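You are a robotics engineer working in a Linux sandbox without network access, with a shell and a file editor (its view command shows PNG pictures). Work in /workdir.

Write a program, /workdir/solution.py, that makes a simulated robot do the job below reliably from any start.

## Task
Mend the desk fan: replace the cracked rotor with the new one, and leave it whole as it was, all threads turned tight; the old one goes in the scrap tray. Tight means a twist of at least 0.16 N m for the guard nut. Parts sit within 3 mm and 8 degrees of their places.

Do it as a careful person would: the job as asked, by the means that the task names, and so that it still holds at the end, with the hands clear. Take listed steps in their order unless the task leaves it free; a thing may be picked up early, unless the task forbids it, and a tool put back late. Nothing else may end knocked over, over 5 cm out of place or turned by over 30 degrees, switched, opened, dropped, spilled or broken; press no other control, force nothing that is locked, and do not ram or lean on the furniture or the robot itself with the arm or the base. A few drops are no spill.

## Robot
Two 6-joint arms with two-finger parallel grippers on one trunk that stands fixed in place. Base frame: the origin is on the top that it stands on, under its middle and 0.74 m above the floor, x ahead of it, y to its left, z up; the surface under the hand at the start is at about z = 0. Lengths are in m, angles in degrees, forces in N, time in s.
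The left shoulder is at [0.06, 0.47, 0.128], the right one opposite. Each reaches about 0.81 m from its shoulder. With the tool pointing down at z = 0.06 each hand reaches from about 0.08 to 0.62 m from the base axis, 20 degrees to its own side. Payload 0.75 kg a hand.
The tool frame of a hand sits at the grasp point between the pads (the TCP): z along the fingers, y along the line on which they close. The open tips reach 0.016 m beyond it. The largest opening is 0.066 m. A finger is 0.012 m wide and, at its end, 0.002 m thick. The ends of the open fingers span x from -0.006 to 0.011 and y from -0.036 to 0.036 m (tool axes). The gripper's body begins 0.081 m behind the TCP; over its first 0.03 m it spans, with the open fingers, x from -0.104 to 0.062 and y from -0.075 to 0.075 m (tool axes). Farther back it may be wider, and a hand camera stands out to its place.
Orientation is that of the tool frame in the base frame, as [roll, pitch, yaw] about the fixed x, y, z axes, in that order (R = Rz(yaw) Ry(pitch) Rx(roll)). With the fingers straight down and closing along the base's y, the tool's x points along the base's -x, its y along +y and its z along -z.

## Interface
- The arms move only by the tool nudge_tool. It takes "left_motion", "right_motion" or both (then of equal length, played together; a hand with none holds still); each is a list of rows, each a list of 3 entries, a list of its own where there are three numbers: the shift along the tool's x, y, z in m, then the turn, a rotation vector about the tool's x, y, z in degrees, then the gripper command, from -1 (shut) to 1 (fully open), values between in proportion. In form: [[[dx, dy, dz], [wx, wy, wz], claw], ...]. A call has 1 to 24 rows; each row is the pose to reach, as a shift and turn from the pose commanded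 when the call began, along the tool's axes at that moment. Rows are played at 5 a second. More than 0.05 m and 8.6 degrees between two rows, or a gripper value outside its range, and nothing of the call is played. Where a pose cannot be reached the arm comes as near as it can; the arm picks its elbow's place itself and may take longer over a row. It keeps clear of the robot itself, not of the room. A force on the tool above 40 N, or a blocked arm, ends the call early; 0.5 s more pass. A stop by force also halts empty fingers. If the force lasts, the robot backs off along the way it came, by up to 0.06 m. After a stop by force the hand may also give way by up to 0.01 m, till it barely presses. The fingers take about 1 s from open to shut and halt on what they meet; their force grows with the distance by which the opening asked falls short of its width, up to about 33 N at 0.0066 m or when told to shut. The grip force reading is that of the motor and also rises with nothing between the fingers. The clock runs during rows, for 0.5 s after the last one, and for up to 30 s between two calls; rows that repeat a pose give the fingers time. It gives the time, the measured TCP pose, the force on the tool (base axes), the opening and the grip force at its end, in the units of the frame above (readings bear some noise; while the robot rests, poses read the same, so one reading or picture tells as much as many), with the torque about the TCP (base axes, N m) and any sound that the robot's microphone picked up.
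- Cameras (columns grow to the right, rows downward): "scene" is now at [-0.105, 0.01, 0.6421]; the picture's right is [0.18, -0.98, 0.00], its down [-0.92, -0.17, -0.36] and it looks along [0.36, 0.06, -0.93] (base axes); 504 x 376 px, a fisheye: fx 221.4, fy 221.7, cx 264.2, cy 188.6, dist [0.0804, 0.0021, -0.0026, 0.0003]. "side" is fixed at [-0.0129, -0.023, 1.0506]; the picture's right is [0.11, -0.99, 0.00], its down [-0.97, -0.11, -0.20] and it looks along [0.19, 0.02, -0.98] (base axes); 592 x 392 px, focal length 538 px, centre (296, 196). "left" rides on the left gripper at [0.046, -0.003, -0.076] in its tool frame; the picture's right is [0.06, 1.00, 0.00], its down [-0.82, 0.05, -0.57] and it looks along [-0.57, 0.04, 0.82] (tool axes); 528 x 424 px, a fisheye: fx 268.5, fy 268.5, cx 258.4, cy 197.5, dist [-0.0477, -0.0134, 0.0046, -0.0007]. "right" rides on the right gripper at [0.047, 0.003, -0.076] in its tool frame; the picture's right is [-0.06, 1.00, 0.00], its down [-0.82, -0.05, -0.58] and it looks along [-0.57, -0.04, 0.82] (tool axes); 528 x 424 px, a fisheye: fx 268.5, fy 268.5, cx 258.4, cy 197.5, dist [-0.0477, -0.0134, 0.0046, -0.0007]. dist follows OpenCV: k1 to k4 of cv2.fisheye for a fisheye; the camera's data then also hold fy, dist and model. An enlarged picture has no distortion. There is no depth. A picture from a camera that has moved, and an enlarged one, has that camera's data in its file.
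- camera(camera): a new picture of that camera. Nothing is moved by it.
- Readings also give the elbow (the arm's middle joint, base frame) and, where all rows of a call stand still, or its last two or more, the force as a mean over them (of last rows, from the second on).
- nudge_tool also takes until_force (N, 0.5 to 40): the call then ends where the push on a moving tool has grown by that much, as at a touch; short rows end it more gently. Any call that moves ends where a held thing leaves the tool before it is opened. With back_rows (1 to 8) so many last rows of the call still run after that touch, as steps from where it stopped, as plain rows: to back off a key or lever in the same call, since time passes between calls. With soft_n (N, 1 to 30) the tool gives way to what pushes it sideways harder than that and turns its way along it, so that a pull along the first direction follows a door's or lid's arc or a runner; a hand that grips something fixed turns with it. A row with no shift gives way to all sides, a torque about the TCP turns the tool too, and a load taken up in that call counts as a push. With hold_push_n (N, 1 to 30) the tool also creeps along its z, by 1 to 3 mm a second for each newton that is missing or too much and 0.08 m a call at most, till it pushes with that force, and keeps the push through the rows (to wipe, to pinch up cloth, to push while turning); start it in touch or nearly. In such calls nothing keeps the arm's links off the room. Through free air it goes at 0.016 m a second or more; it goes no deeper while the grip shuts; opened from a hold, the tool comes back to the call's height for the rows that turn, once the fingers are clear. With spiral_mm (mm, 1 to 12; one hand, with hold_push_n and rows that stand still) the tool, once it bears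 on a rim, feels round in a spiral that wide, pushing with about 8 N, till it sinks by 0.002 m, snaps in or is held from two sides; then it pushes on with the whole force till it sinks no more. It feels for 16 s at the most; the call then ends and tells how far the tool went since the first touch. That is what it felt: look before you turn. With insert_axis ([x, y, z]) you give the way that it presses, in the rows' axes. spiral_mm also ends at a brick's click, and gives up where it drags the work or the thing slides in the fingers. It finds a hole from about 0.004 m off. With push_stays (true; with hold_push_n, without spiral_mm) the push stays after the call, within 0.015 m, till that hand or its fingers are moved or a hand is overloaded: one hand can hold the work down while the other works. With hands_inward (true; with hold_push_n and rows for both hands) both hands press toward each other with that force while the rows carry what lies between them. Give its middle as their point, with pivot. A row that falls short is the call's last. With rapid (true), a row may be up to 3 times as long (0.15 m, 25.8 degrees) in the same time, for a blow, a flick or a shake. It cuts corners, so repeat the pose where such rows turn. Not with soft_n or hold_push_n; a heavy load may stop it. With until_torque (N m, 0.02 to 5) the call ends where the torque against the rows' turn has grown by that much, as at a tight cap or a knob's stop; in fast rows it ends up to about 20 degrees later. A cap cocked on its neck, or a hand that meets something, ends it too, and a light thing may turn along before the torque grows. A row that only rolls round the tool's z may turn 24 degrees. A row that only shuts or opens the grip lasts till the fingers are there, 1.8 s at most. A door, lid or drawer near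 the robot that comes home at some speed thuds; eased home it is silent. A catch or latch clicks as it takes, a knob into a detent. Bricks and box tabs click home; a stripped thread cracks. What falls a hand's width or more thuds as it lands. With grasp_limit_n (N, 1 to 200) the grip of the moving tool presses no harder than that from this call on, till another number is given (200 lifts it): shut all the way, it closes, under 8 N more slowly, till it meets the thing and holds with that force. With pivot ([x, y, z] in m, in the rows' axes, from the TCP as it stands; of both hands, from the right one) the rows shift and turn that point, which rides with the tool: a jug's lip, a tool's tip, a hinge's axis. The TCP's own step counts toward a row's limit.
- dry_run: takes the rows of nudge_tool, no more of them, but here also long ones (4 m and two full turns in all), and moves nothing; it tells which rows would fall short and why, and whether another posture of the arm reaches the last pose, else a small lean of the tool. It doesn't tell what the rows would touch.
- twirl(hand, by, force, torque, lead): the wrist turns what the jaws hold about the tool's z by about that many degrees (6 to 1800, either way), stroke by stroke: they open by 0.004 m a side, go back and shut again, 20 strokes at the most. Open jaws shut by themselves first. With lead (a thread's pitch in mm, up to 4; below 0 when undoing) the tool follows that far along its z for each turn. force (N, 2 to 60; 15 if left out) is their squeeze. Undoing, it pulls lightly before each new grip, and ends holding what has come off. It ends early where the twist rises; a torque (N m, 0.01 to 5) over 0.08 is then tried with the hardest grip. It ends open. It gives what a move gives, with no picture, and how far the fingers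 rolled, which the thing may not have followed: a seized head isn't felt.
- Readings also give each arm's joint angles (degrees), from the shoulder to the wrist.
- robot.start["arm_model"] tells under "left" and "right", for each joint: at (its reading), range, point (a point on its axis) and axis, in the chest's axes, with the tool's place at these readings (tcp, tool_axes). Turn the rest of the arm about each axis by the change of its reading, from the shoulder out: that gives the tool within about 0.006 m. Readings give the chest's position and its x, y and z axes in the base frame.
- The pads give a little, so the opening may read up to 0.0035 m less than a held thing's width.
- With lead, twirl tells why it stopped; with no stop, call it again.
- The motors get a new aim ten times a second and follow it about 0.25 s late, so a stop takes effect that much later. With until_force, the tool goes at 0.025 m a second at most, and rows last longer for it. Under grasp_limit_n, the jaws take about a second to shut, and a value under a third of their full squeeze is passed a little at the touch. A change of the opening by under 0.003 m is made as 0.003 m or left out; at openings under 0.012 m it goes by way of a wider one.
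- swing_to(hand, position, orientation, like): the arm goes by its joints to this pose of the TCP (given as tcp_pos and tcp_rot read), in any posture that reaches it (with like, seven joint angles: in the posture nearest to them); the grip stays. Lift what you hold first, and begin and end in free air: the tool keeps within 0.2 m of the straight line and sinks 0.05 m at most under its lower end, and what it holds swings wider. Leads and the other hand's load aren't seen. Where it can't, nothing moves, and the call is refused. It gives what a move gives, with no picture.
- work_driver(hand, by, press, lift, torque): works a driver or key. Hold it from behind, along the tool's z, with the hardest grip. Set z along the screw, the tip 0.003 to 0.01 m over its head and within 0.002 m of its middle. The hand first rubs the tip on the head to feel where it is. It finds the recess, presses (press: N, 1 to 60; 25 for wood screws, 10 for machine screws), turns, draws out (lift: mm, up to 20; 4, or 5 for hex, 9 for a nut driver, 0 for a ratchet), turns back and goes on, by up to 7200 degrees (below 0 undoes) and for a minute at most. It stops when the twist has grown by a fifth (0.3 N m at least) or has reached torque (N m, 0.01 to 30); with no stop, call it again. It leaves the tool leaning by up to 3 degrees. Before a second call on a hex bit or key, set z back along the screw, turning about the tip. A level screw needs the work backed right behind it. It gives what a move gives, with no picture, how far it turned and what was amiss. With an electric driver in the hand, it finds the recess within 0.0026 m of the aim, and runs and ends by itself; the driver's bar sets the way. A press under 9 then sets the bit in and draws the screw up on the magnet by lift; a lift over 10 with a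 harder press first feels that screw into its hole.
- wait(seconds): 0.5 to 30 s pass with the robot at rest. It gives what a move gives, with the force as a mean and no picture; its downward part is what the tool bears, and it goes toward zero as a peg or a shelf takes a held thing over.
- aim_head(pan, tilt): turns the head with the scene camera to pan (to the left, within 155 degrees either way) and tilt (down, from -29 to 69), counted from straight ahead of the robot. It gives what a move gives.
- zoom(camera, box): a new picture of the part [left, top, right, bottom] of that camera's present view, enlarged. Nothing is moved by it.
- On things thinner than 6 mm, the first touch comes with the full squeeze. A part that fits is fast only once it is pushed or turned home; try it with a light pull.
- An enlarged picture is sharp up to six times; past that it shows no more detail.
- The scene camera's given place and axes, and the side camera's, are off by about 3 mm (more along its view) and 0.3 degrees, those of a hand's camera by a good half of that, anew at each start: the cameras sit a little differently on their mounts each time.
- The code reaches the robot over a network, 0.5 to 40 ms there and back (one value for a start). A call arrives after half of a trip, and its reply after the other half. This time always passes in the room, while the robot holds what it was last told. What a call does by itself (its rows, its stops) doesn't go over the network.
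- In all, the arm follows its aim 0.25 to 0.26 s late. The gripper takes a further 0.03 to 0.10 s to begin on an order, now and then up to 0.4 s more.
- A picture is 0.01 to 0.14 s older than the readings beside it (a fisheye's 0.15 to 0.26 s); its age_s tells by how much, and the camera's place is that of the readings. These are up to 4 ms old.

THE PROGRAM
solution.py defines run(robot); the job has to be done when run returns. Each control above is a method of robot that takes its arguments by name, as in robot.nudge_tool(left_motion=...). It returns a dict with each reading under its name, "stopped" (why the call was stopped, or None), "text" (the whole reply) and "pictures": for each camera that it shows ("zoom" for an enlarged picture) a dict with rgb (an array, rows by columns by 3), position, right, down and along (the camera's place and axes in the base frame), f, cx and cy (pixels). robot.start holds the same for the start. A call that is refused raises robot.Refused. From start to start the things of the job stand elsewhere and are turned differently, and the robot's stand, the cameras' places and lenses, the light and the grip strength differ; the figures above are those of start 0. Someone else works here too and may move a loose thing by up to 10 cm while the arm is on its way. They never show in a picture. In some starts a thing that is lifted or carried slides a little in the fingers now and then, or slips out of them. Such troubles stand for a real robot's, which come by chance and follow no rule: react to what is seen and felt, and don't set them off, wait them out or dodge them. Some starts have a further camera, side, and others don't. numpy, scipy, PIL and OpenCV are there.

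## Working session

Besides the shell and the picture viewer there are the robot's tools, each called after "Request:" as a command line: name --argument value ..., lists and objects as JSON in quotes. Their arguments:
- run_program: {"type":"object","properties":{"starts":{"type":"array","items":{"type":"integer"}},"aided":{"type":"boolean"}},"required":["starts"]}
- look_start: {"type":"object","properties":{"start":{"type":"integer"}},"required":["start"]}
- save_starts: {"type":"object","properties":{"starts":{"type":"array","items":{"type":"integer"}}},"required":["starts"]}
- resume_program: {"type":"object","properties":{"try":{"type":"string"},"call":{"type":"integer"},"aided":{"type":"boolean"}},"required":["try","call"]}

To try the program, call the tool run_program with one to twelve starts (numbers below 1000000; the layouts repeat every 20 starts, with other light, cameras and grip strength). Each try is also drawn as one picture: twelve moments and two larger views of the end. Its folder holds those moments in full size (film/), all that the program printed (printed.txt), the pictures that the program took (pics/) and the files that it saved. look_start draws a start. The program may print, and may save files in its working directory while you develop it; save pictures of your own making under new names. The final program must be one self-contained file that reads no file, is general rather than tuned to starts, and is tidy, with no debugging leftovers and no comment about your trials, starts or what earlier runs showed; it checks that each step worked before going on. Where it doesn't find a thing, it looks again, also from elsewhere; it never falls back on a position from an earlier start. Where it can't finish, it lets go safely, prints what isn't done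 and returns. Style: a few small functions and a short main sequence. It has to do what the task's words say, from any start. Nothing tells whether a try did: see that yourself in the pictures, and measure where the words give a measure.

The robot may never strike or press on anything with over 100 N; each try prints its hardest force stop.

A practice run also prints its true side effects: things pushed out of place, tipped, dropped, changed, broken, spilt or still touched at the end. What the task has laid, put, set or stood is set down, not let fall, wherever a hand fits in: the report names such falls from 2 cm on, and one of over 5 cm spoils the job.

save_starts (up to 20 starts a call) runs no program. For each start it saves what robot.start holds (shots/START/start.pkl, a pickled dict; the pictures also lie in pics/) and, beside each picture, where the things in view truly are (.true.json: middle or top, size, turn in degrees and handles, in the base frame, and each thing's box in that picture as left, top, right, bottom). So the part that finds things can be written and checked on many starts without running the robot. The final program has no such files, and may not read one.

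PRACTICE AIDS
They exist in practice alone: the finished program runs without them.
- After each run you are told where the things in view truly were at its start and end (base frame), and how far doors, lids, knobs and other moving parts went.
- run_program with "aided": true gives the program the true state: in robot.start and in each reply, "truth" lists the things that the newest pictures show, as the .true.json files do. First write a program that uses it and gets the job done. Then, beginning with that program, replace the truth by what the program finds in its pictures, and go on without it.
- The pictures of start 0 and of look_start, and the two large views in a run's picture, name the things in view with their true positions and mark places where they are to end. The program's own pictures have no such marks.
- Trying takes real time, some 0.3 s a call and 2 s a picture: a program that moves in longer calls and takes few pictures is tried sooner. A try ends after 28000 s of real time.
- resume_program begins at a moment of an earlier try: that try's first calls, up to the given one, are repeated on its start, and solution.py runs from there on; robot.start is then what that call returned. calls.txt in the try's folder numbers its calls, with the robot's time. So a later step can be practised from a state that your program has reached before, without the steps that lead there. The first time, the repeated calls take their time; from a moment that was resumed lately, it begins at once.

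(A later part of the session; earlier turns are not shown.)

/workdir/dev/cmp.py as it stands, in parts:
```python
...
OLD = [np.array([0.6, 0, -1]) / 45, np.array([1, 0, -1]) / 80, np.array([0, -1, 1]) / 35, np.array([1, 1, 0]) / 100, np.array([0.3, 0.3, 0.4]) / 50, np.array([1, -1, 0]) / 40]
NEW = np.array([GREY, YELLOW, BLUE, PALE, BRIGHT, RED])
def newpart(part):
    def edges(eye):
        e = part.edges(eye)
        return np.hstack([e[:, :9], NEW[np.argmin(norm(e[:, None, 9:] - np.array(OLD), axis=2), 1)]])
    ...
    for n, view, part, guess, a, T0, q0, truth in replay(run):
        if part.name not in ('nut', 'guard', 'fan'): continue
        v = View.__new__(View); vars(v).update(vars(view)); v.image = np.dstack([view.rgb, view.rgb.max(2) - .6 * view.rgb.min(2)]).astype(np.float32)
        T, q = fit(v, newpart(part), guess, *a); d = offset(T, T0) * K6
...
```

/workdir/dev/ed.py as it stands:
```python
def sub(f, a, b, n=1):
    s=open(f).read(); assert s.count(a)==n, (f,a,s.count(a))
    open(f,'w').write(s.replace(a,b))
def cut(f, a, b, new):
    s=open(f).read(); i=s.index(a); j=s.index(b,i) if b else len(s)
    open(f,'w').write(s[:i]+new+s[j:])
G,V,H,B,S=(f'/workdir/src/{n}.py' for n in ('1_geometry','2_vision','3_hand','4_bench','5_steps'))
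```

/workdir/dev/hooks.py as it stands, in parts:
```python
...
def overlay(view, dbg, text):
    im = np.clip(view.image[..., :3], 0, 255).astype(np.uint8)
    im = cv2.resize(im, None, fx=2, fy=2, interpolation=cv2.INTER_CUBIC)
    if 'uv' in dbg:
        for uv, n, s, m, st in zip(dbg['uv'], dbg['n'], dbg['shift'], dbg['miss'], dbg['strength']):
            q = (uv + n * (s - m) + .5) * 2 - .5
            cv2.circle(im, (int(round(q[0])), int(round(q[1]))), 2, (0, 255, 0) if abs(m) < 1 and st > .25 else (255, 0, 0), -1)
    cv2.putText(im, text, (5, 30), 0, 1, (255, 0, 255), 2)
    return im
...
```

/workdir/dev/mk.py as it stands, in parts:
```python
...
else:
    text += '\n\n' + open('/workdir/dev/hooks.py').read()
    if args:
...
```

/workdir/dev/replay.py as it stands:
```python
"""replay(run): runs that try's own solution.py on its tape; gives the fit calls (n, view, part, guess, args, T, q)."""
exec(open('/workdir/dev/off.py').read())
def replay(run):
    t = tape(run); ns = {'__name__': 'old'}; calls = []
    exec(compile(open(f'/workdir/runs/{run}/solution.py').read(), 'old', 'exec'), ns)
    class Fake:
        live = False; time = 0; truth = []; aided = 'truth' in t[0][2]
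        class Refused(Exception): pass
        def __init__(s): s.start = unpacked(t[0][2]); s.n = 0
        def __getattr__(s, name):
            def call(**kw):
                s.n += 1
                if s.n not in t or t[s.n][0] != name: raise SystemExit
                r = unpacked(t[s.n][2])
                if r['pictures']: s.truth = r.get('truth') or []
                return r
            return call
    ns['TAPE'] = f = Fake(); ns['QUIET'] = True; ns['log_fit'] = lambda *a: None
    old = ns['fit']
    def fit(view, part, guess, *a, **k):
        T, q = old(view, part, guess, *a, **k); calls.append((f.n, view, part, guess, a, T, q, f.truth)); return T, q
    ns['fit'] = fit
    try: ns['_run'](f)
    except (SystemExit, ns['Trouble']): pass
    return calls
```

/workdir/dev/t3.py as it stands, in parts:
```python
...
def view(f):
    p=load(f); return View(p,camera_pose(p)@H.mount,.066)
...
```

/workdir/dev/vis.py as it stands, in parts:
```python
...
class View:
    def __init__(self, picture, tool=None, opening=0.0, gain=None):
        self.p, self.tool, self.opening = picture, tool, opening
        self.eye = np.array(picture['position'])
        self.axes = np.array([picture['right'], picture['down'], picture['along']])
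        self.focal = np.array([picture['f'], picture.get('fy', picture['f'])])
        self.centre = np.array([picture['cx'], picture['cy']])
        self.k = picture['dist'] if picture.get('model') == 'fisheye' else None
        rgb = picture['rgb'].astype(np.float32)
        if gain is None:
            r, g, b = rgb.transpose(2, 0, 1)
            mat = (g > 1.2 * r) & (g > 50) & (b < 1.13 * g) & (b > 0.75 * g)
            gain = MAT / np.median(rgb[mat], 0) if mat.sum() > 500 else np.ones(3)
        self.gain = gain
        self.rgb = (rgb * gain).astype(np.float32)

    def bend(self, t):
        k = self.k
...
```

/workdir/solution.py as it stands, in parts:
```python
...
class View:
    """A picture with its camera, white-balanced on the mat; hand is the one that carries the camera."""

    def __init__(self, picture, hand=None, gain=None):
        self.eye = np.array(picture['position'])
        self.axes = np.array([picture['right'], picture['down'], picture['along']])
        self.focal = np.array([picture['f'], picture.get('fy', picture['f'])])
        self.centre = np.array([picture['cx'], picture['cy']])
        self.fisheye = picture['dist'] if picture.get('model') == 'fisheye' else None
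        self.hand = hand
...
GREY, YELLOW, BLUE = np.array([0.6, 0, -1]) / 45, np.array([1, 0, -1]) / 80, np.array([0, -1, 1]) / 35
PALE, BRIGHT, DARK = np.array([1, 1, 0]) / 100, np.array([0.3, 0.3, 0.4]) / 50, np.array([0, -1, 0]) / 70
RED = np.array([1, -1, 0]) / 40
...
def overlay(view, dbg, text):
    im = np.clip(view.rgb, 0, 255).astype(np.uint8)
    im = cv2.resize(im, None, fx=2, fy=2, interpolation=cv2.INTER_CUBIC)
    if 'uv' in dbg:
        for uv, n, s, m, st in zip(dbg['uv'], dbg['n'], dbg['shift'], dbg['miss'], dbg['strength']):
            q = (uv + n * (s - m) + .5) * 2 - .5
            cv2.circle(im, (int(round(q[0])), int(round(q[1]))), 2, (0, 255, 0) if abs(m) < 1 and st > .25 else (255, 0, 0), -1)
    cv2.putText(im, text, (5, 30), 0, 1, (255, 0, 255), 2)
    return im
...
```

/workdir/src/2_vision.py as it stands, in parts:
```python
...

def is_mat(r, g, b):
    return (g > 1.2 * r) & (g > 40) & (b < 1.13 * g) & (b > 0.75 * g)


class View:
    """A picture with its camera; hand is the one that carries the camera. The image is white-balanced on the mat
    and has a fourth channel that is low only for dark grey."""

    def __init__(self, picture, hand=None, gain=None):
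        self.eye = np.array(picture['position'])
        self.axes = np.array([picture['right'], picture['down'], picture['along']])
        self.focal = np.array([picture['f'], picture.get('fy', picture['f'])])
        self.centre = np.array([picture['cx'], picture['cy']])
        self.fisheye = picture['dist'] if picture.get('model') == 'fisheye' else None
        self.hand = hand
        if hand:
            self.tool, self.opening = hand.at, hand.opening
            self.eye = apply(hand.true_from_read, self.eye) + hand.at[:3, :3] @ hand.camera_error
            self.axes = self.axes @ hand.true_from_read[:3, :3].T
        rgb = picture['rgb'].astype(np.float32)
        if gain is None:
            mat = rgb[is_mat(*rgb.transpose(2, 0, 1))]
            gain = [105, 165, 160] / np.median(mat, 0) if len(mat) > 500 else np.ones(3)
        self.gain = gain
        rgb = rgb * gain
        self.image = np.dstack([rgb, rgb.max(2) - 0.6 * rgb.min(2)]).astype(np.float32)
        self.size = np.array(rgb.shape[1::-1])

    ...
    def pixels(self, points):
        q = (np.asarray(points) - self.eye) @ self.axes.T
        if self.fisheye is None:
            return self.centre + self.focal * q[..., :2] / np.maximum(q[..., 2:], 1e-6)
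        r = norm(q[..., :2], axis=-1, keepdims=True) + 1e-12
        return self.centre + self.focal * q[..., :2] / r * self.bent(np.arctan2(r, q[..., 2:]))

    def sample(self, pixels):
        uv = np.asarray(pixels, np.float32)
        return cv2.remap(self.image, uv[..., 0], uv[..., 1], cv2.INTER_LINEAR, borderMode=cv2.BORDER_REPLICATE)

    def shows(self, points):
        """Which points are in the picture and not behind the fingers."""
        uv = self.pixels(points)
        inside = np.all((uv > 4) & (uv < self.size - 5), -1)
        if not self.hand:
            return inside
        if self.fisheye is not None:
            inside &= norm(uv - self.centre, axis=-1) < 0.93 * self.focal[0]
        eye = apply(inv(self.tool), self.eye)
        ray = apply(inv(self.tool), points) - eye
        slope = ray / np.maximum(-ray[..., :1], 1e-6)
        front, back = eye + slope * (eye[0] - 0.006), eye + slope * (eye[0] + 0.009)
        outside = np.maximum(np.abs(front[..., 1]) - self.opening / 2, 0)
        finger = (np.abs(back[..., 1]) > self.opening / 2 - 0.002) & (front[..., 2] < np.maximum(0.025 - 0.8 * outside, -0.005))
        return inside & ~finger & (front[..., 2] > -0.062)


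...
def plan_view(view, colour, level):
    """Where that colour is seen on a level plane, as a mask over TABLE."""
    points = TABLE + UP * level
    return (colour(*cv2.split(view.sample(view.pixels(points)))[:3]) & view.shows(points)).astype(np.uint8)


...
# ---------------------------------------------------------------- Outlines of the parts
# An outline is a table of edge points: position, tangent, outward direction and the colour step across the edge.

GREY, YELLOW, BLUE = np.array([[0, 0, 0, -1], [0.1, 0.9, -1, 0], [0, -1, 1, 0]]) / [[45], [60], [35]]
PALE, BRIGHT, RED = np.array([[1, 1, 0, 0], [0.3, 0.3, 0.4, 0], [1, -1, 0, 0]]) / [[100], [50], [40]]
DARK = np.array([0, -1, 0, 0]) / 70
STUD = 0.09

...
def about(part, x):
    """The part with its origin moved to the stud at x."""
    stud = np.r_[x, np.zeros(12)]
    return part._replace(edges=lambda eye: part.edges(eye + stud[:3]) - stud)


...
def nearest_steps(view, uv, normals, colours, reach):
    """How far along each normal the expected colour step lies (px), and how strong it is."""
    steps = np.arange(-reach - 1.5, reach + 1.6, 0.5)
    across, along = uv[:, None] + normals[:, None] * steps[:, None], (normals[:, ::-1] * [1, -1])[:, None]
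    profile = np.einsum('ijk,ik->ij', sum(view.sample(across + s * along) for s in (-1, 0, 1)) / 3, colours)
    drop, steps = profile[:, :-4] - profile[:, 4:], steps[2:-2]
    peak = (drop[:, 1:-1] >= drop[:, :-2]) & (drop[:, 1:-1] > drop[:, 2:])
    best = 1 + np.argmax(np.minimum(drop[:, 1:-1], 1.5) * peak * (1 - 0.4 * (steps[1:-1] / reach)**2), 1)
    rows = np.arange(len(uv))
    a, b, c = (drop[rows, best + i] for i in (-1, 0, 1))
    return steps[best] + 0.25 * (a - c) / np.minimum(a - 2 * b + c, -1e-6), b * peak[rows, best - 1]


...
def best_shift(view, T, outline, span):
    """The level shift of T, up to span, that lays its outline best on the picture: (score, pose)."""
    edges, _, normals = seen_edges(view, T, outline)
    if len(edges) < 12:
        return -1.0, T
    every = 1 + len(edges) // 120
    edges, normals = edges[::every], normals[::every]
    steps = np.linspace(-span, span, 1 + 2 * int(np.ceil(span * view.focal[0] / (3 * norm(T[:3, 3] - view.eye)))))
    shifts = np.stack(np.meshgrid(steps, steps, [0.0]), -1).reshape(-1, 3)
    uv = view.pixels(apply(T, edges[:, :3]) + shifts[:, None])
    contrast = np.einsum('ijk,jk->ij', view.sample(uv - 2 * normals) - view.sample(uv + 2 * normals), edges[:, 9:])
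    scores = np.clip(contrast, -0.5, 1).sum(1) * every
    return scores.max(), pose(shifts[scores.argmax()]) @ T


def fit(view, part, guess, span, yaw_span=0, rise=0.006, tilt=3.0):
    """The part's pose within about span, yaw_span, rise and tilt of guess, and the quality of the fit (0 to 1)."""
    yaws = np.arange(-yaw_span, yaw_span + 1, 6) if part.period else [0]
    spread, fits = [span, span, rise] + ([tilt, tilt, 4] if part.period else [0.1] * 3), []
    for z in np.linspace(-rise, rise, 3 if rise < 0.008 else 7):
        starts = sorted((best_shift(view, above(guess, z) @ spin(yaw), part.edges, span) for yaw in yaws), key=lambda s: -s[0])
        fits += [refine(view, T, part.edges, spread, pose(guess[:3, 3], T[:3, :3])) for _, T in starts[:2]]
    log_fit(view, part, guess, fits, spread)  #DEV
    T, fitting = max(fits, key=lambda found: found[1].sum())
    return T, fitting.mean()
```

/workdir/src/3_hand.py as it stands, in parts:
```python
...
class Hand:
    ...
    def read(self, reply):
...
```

View /tmp/m.png

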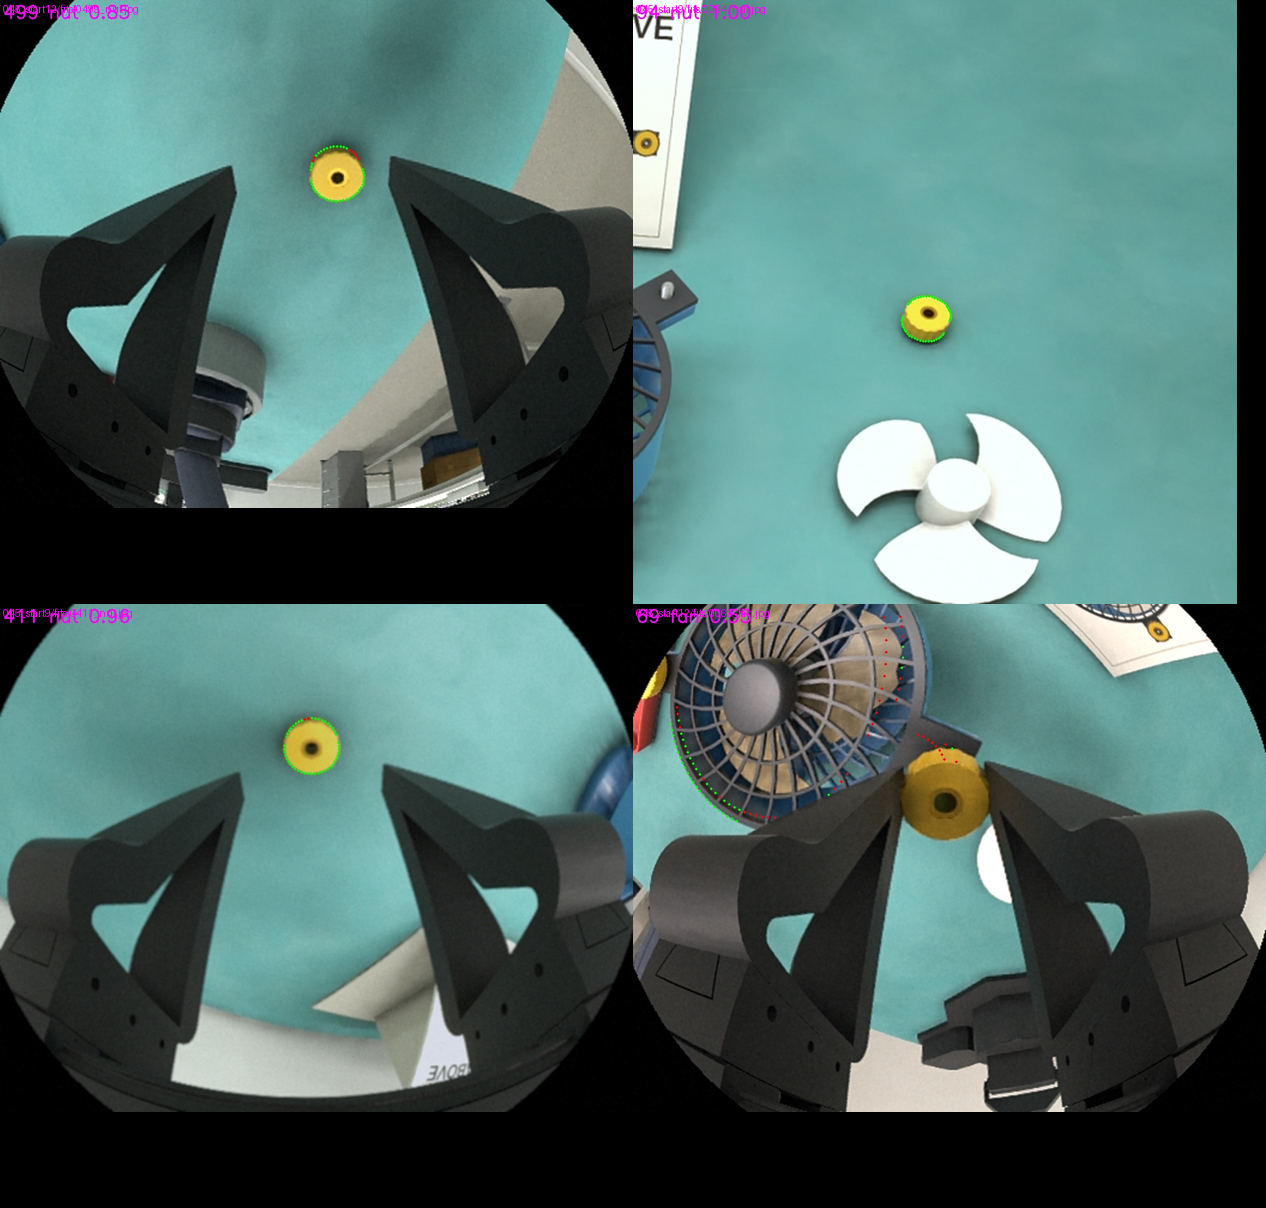

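```bash
cd /workdir && python3 - <<'EOF'
exec(open('dev/ed.py').read())
sub(V,'''        rgb = rgb * gain
        self.image = np.dstack([rgb, rgb.max(2) - 0.6 * rgb.min(2)]).astype(np.float32)
''','''        self.rgb = (rgb * gain).astype(np.float32)
        self.tones = tones(*cv2.split(self.rgb))
''')
sub(V,'''    """A picture with its camera; hand is the one that carries the camera. The image is white-balanced on the mat
    and has a fourth channel that is low only for dark grey."""''','''    """A picture with its camera, white-balanced on the mat; hand is the one that carries the camera."""''')
cut(V,'    def sample(self, pixels):','    def shows','''    def sample(self, pixels, colours):
        """The tones at rows of pixels, each row for one of the colours."""
        u, v = cv2.split(np.clip(pixels, 0, self.size - 1).astype(np.float32))
        return cv2.remap(self.tones, u, v + np.float32(self.size[1] * colours), cv2.INTER_LINEAR)

''')
sub(V,'''def is_mat(r, g, b):''','''GREY, YELLOW, BLUE, PALE, BRIGHT, RED, DARK = range(7)


def tones(r, g, b):
    """A map for each of these colours, one below the other, that drops by about 1 where that colour ends."""
    grey = 0.6 * np.min([r, g, b], 0) - np.max([r, g, b], 0)
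    return np.vstack([grey / 45, (np.minimum(r, g) - b) / 72, (b - g) / 35, (r + g) / 100, (r + g + b) / 150, (r - g) / 40, -g / 70])


def is_mat(r, g, b):''')
sub(V,'''    return (colour(*cv2.split(view.sample(view.pixels(points)))[:3]) & view.shows(points)).astype(np.uint8)''',
'''    plan = cv2.remap(view.rgb, view.pixels(points).astype(np.float32), None, cv2.INTER_LINEAR)
    return (colour(*cv2.split(plan)) & view.shows(points)).astype(np.uint8)''')
cut(V,'GREY, YELLOW, BLUE = np','STUD = 0.09','')
sub(V,'position, tangent, outward direction and the colour step across the edge.','position, tangent, outward direction and the colour inside.')
sub(V,'np.r_[x, np.zeros(12)]','np.r_[x, np.zeros(9)]')
sub(V,'''np.einsum('ijk,ik->ij', sum(view.sample(across + s * along) for s in (-1, 0, 1)) / 3, colours)''','sum(view.sample(across + s * along, colours) for s in (-1, 0, 1)) / 3')
sub(V,'''np.einsum('ijk,jk->ij', view.sample(uv - 2 * normals) - view.sample(uv + 2 * normals), edges[:, 9:])''','view.sample(uv - 2 * normals, edges[:, 9]) - view.sample(uv + 2 * normals, edges[:, 9])')
sub(V,'''The tones at rows of pixels, each row for one of the colours.''','The tones of these colours at these pixels.')
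sub(V,'for _, T in starts[:2]]','for _, T in starts[:4]]')
sub('dev/hooks.py','np.clip(view.image[..., :3], 0, 255)','np.clip(view.rgb, 0, 255)')
sub('dev/cmp.py','NEW = np.array([GREY, YELLOW, BLUE, PALE, BRIGHT, RED])','NEW = np.array([GREY, YELLOW, BLUE, PALE, BRIGHT, RED])[:, None]')
sub('dev/cmp.py','v.image = np.dstack([view.rgb, view.rgb.max(2) - .6 * view.rgb.min(2)]).astype(np.float32)','v.tones = tones(*cv2.split(view.rgb))')
sub('dev/cmp.py',"        if part.name not in ('nut', 'guard', 'fan'): continue\n",'')
EOF
(timeout 570 python3 dev/cmp.py 045_start14 045_start12 045_start4 > /tmp/c1.txt 2>&1 &  timeout 570 python3 dev/cmp.py 045_start3 045_start9 045_start11 > /tmp/c2.txt 2>&1; wait); cat /tmp/c1.txt /tmp/c2.txt
```

```text
Trouble in doing up the left nut: the nut is not where it was
The fan is mended.
  70 fan q 0.89 -> 0.84 d [12.3 -5.1 -0.1 -0.0 -0.1 8.6] old d [-7.5 5.9 2.4 -0.3 -0.9 -3.7]
  70 fan q 0.67 -> 0.63 d [12.0 -5.0 -0.2 0.2 0.6 8.7] old d [-0.4 6.4 -1.6 1.2 -4.0 -4.1]
  97 nut q 0.92 -> 0.96 d [-0.7 0.3 1.9 0.0 -0.0 -0.0] old d [-1.8 -0.5 0.7 -0.0 0.0 -0.0]
  164 fan q 0.88 -> 0.80 d [6.7 -0.3 0.0 0.0 -0.1 -4.3] old d [-1.4 -0.3 0.4 -0.2 -0.7 17.7]
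  240 scrap tray q 0.82 -> 0.91 d [19.1 11.1 -19.6 0.4 2.3 0.8] old d [-6.1 -4.8 1.4 0.5 0.3 -1.2]
  305 scrap tray q 0.84 -> 0.91 d [18.9 11.0 -19.4 0.2 2.3 0.7] old d [-18.2 -11.0 1.7 0.5 0.3 -1.2]
  418 nut q 0.92 -> 0.98 d [-0.6 0.3 1.7 0.0 -0.0 -0.0] old d [-1.8 -0.5 0.7 -0.0 0.0 -0.0]
  422 nut q 0.98 -> 1.00 d [-0.3 -0.7 2.2 -0.0 -0.0 -0.0] old d [3.1 0.8 -5.2 0.0 -0.0 0.0]
  534 nut q 1.00 -> 1.00 d [0.1 0.6 1.7 0.0 -0.0 -0.0] old d [-3.6 -1.7 -1.2 -0.0 -0.0 -0.0]
  556 nut q 0.52 -> 1.00 d [0.1 -0.0 0.2 -0.0 -0.0 -0.0] old d [0.1 -0.1 0.5 0.0 0.0 0.0]
  556 nut q 0.52 -> 1.00 d [0.7 -1.1 4.1 0.0 0.0 -0.0] old d [-0.1 0.4 -1.2 0.0 0.0 0.0]
  556 nut q 0.54 -> 1.00 d [0.2 -0.0 0.3 -0.0 0.0 0.0] old d [0.5 -0.8 0.9 -0.0 -0.0 0.0]
  556 nut q 0.31 -> 0.41 d [1.5 -2.6 9.0 0.0 0.0 -0.0] old d [0.2 -0.1 -0.9 0.0 0.0 0.0]
  556 nut q 0.54 -> 1.00 d [0.5 -0.5 2.1 -0.0 0.0 0.0] old d [0.7 -0.8 0.2 0.0 0.0 0.0]
  593 nut q 0.50 -> 0.96 d [-0.1 -0.3 1.0 0.0 0.0 -0.0] old d [1.5 0.4 2.0 -0.0 0.0 -0.0]
  600 nut q 0.49 -> 0.98 d [-0.0 -0.4 1.2 0.0 0.0 -0.0] old d [1.5 0.5 1.4 -0.0 -0.0 -0.0]
  607 nut q 0.45 -> 0.98 d [-0.0 -0.4 1.2 -0.0 0.0 -0.0] old d [1.3 0.0 0.5 -0.0 -0.0 -0.0]
  614 nut q 0.43 -> 0.95 d [0.1 -0.3 1.1 -0.0 0.0 -0.0] old d [0.5 0.3 0.4 -0.0 0.0 -0.0]
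  621 nut q 0.42 -> 0.98 d [0.0 -0.2 0.6 0.0 0.0 -0.0] old d [1.8 0.4 1.0 0.0 0.0 -0.0]
  644 nut q 0.47 -> 0.98 d [-0.1 0.1 -0.3 -0.0 0.0 0.0] old d [1.6 -1.3 0.3 0.0 -0.0 -0.0]
045_start14
    cracked rotor 5 mean [ 0.79  0.8   0.01  0.   -0.  ] sd [0.01 0.   0.01]
    fan 43 mean [ 0.83  0.84  0.73 -0.23  0.04] sd [2.73 1.07 0.25]
    guard 13 mean [ 0.86  0.9   0.01  0.01 -0.  ] sd [0.04 0.02 0.02]
    new rotor 8 mean [ 0.97  0.97  0.   -0.   -0.  ] sd [0. 0. 0.]
    nut 58 mean [ 0.88  0.98  0.05 -0.09  0.88] sd [0.28 0.42 1.25]
    scrap tray 3 mean [  0.89   0.94  12.66   7.37 -12.99] sd [9.   5.21 9.19]
Trouble in fitting the guard: the guard stands on its studs
Trouble in doing up the right nut: the nut is not where it was
The fan is mended.
  69 fan q 0.83 -> 0.57 d [-6.5 -1.7 0.0 -0.0 -0.0 -4.3] old d [0.6 2.2 0.1 0.7 0.2 -0.3]
  69 fan q 0.55 -> 0.40 d [-3.9 -4.0 1.5 0.7 0.1 -5.2] old d [-4.0 12.2 -1.3 1.8 -3.0 -5.5]
  95 nut q 0.08 -> 0.08 d [-0.2 0.0 0.0 -0.0 0.0 -0.0] old d [7.0 -12.0 0.5 0.0 0.0 -0.0]
  96 nut q 0.96 -> 0.98 d [-0.1 0.4 1.6 0.0 0.0 -0.0] old d [-2.6 -0.2 1.5 0.0 -0.0 -0.0]
  169 fan q 0.43 -> 0.44 d [-0.1 0.0 0.0 -0.0 -0.1 -0.0] old d [2.3 -2.2 -1.2 1.2 -2.0 18.1]
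  209 guard q 0.81 -> 0.91 d [-0.1 -0.1 -0.1 0.1 -0.2 2.7] old d [-0.0 -0.1 -0.2 0.4 -0.1 -2.4]
  392 guard q 0.69 -> 0.89 d [0.0 -0.1 -0.0 0.2 0.0 4.6] old d [-0.1 0.2 0.0 -0.2 -0.2 -4.5]
  494 nut q 0.08 -> 0.08 d [-0.0 -0.1 0.0 0.0 -0.0 -0.0] old d [6.8 -12.1 0.5 0.0 0.0 -0.0]
  495 nut q 0.92 -> 1.00 d [-0.1 0.4 1.6 0.0 0.0 -0.0] old d [-2.6 -0.2 1.6 0.0 -0.0 -0.0]
  499 nut q 0.85 -> 1.00 d [0.3 -0.5 1.7 0.0 -0.0 -0.0] old d [-17.9 17.5 -0.2 -0.0 0.0 0.0]
  502 nut q 0.00 -> 0.00 d [0.0 0.0 0.0 0.0 0.0 0.0] old d [0.0 0.0 0.0 0.0 0.0 0.0]
  516 nut q 0.00 -> 0.00 d [0.0 0.0 0.0 0.0 0.0 0.0] old d [0.0 0.0 0.0 0.0 0.0 0.0]
  517 nut q 0.90 -> 0.98 d [0.0 0.6 2.0 0.0 -0.0 -0.0] old d [-2.2 -1.5 0.9 0.0 0.0 -0.0]
  521 nut q 0.92 -> 0.96 d [0.3 -0.5 1.5 -0.0 0.0 -0.0] old d [-19.8 17.2 -0.1 0.0 0.0 0.0]
  645 nut q 0.96 -> 0.98 d [0.3 1.0 3.6 -0.0 -0.0 -0.0] old d [-1.3 6.8 1.2 -0.0 -0.0 -0.0]
045_start12
    cracked rotor 5 mean [ 0.78  0.79  0.   -0.    0.  ] sd [0. 0. 0.]
    fan 45 mean [ 0.82  0.83 -0.25 -0.13  0.11] sd [1.11 0.64 0.31]
    guard 21 mean [ 0.85  0.89 -0.   -0.02  0.01] sd [0.06 0.04 0.03]
    new rotor 8 mean [ 0.98  0.98 -0.   -0.   -0.  ] sd [0. 0. 0.]
    nut 58 mean [0.91 0.92 0.08 0.01 0.71] sd [0.14 0.26 0.55]
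    scrap tray 3 mean [ 0.89  0.89  0.01 -0.   -0.02] sd [0.   0.02 0.01]
The fan is mended.
  73 fan q 0.55 -> 0.54 d [0.1 -0.2 0.8 -0.9 0.7 0.4] old d [2.0 0.6 -0.5 5.1 -5.2 -6.6]
  97 nut q 1.00 -> 1.00 d [-1.9 1.5 2.8 -0.0 -0.0 -0.0] old d [1.1 7.1 -0.1 -0.0 -0.0 -0.0]
  171 fan q 0.52 -> 0.47 d [0.1 0.1 -13.2 3.6 4.0 -4.0] old d [2.1 -5.0 -1.0 0.3 -1.6 5.9]
  196 nut q 1.00 -> 1.00 d [-2.2 -0.9 3.1 0.0 -0.0 -0.0] old d [1.3 5.9 -0.3 -0.0 0.0 0.0]
  430 nut q 1.00 -> 1.00 d [-1.9 1.5 2.8 -0.0 -0.0 -0.0] old d [1.1 7.0 -0.2 0.0 -0.0 -0.0]
  433 nut q 0.94 -> 1.00 d [-0.8 -0.2 2.8 0.0 0.0 -0.0] old d [0.5 -7.4 -1.9 0.0 -0.0 -0.0]
  536 nut q 1.00 -> 1.00 d [-2.3 -0.9 3.2 0.0 -0.0 -0.0] old d [1.4 6.0 -0.5 -0.0 0.0 0.0]
  539 nut q 1.00 -> 1.00 d [-0.6 0.6 2.5 -0.0 0.0 -0.0] old d [0.5 -5.0 -0.8 0.0 -0.0 -0.0]
045_start4
    cracked rotor 5 mean [ 0.81  0.81 -0.    0.    0.  ] sd [0. 0. 0.]
    fan 42 mean [ 0.83  0.83 -0.03  0.01 -0.18] sd [0.08 0.06 2.06]
    guard 13 mean [ 0.88  0.9  -0.    0.01  0.  ] sd [0.02 0.02 0.01]
    new rotor 8 mean [ 0.98  0.98 -0.   -0.   -0.  ] sd [0.   0.   0.01]
    nut 54 mean [ 0.99  0.99 -0.16  0.01  0.77] sd [0.58 0.37 0.76]
    scrap tray 3 mean [ 0.97  0.97 -0.    0.   -0.01] sd [0.   0.01 0.01]
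The fan is mended.
  70 fan q 0.86 -> 0.73 d [6.8 0.7 0.0 0.0 0.1 4.3] old d [-3.4 0.2 0.8 -0.1 0.1 -11.1]
  70 fan q 0.74 -> 0.60 d [6.6 0.6 0.3 -0.3 0.6 4.1] old d [4.1 4.9 -1.9 4.9 -2.9 -12.0]
  96 nut q 0.92 -> 1.00 d [-0.2 0.3 1.5 0.0 0.0 -0.0] old d [15.8 -10.8 1.9 0.0 0.0 -0.0]
  161 fan q 0.93 -> 0.91 d [13.4 0.0 -0.2 -0.2 -0.1 -8.6] old d [-7.1 -1.5 -0.2 0.4 -0.1 4.2]
  502 nut q 0.96 -> 1.00 d [0.1 0.7 2.2 0.0 0.0 -0.0] old d [0.1 -6.7 -2.5 -0.0 0.0 0.0]
045_start3
    cracked rotor 5 mean [ 0.82  0.82 -0.    0.    0.  ] sd [0. 0. 0.]
    fan 44 mean [0.83 0.84 0.6  0.03 0.07] sd [2.4  0.15 0.26]
    guard 13 mean [ 0.89  0.93  0.    0.01 -0.02] sd [0.03 0.04 0.04]
    new rotor 8 mean [ 0.98  0.98  0.   -0.   -0.  ] sd [0. 0. 0.]
    nut 58 mean [0.96 0.98 0.03 0.02 0.53] sd [0.11 0.2  0.37]
    scrap tray 3 mean [ 1.    1.   -0.01  0.01 -0.02] sd [0.01 0.01 0.01]
The fan is mended.
  94 nut q 1.00 -> 1.00 d [-1.7 0.9 2.0 -0.0 -0.0 -0.0] old d [-5.4 -1.9 0.7 0.0 -0.0 -0.0]
  162 fan q 0.53 -> 0.59 d [-0.3 -0.1 0.1 -0.4 -0.2 -0.0] old d [-1.8 -9.4 -1.3 -1.6 -0.3 4.8]
  408 nut q 1.00 -> 1.00 d [-1.5 0.8 1.6 -0.0 -0.0 -0.0] old d [-5.4 -1.9 0.7 0.0 -0.0 -0.0]
  411 nut q 0.96 -> 1.00 d [-0.8 -0.5 2.9 0.0 0.0 -0.0] old d [5.0 1.1 -3.1 -0.0 -0.0 0.0]
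  428 fan q 0.54 -> 0.64 d [0.1 -0.2 0.2 -0.0 0.1 -0.2] old d [-0.1 0.0 -0.9 0.2 0.1 0.1]
  483 nut q 0.91 -> 0.80 d [0.4 0.1 1.0 0.0 -0.0 -0.0] old d [1.1 -0.5 0.2 -0.0 0.0 -0.0]
  491 nut q 1.00 -> 0.88 d [0.5 0.1 1.1 -0.0 -0.0 -0.0] old d [1.5 0.3 3.1 -0.0 0.0 -0.0]
  515 nut q 1.00 -> 0.89 d [0.3 -0.0 0.6 0.0 0.0 -0.0] old d [1.5 0.1 1.7 -0.0 0.0 -0.0]
045_start9
    cracked rotor 5 mean [0.77 0.77 0.   0.   0.  ] sd [0. 0. 0.]
    fan 42 mean [ 0.79  0.81 -0.   -0.    0.08] sd [0.1  0.08 0.19]
    guard 13 mean [ 0.87  0.88  0.01  0.   -0.02] sd [0.03 0.01 0.03]
    new rotor 8 mean [1. 1. 0. 0. 0.] sd [0. 0. 0.]
    nut 54 mean [ 0.98  0.97 -0.04  0.02  0.58] sd [0.36 0.21 0.47]
    scrap tray 3 mean [ 0.96  0.95 -0.11 -0.03  0.13] sd [0.13 0.03 0.14]
The fan is mended.
  68 fan q 0.52 -> 0.45 d [-0.0 0.5 0.3 0.2 -0.7 0.2] old d [-1.8 -2.2 -4.4 1.5 4.3 -1.9]
  91 nut q 1.00 -> 1.00 d [-1.3 1.0 2.6 -0.0 -0.0 -0.0] old d [-0.9 0.3 1.0 -0.0 -0.0 -0.0]
  167 fan q 0.50 -> 0.48 d [-0.0 0.1 0.1 -0.0 -0.0 -0.1] old d [7.4 -0.6 -1.9 -5.4 0.9 0.8]
  413 nut q 1.00 -> 1.00 d [-1.5 1.1 2.9 -0.0 -0.0 -0.0] old d [-0.9 0.2 0.9 -0.0 -0.0 -0.0]
  416 nut q 0.96 -> 1.00 d [-0.6 -0.7 3.0 -0.0 -0.0 -0.0] old d [-1.3 -1.3 -0.8 0.0 -0.0 -0.0]
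  534 nut q 1.00 -> 1.00 d [0.2 1.1 3.9 0.0 -0.0 -0.0] old d [4.4 3.6 -5.0 -0.0 0.0 0.0]
  536 nut q 0.98 -> 0.98 d [0.1 0.6 1.5 0.0 0.0 -0.0] old d [0.3 0.5 1.8 -0.0 -0.0 -0.0]
045_start11
    cracked rotor 5 mean [ 0.83  0.83  0.   -0.    0.  ] sd [0. 0. 0.]
    fan 40 mean [0.83 0.83 0.   0.02 0.08] sd [0.05 0.09 0.24]
    guard 13 mean [ 0.88  0.9  -0.    0.   -0.01] sd [0.02 0.01 0.03]
    new rotor 8 mean [ 0.99  0.99 -0.   -0.    0.  ] sd [0. 0. 0.]
    nut 52 mean [ 0.97  0.98 -0.03  0.02  0.84] sd [0.32 0.35 0.73]
    scrap tray 3 mean [ 0.97  0.97  0.    0.   -0.01] sd [0. 0. 0.]
```

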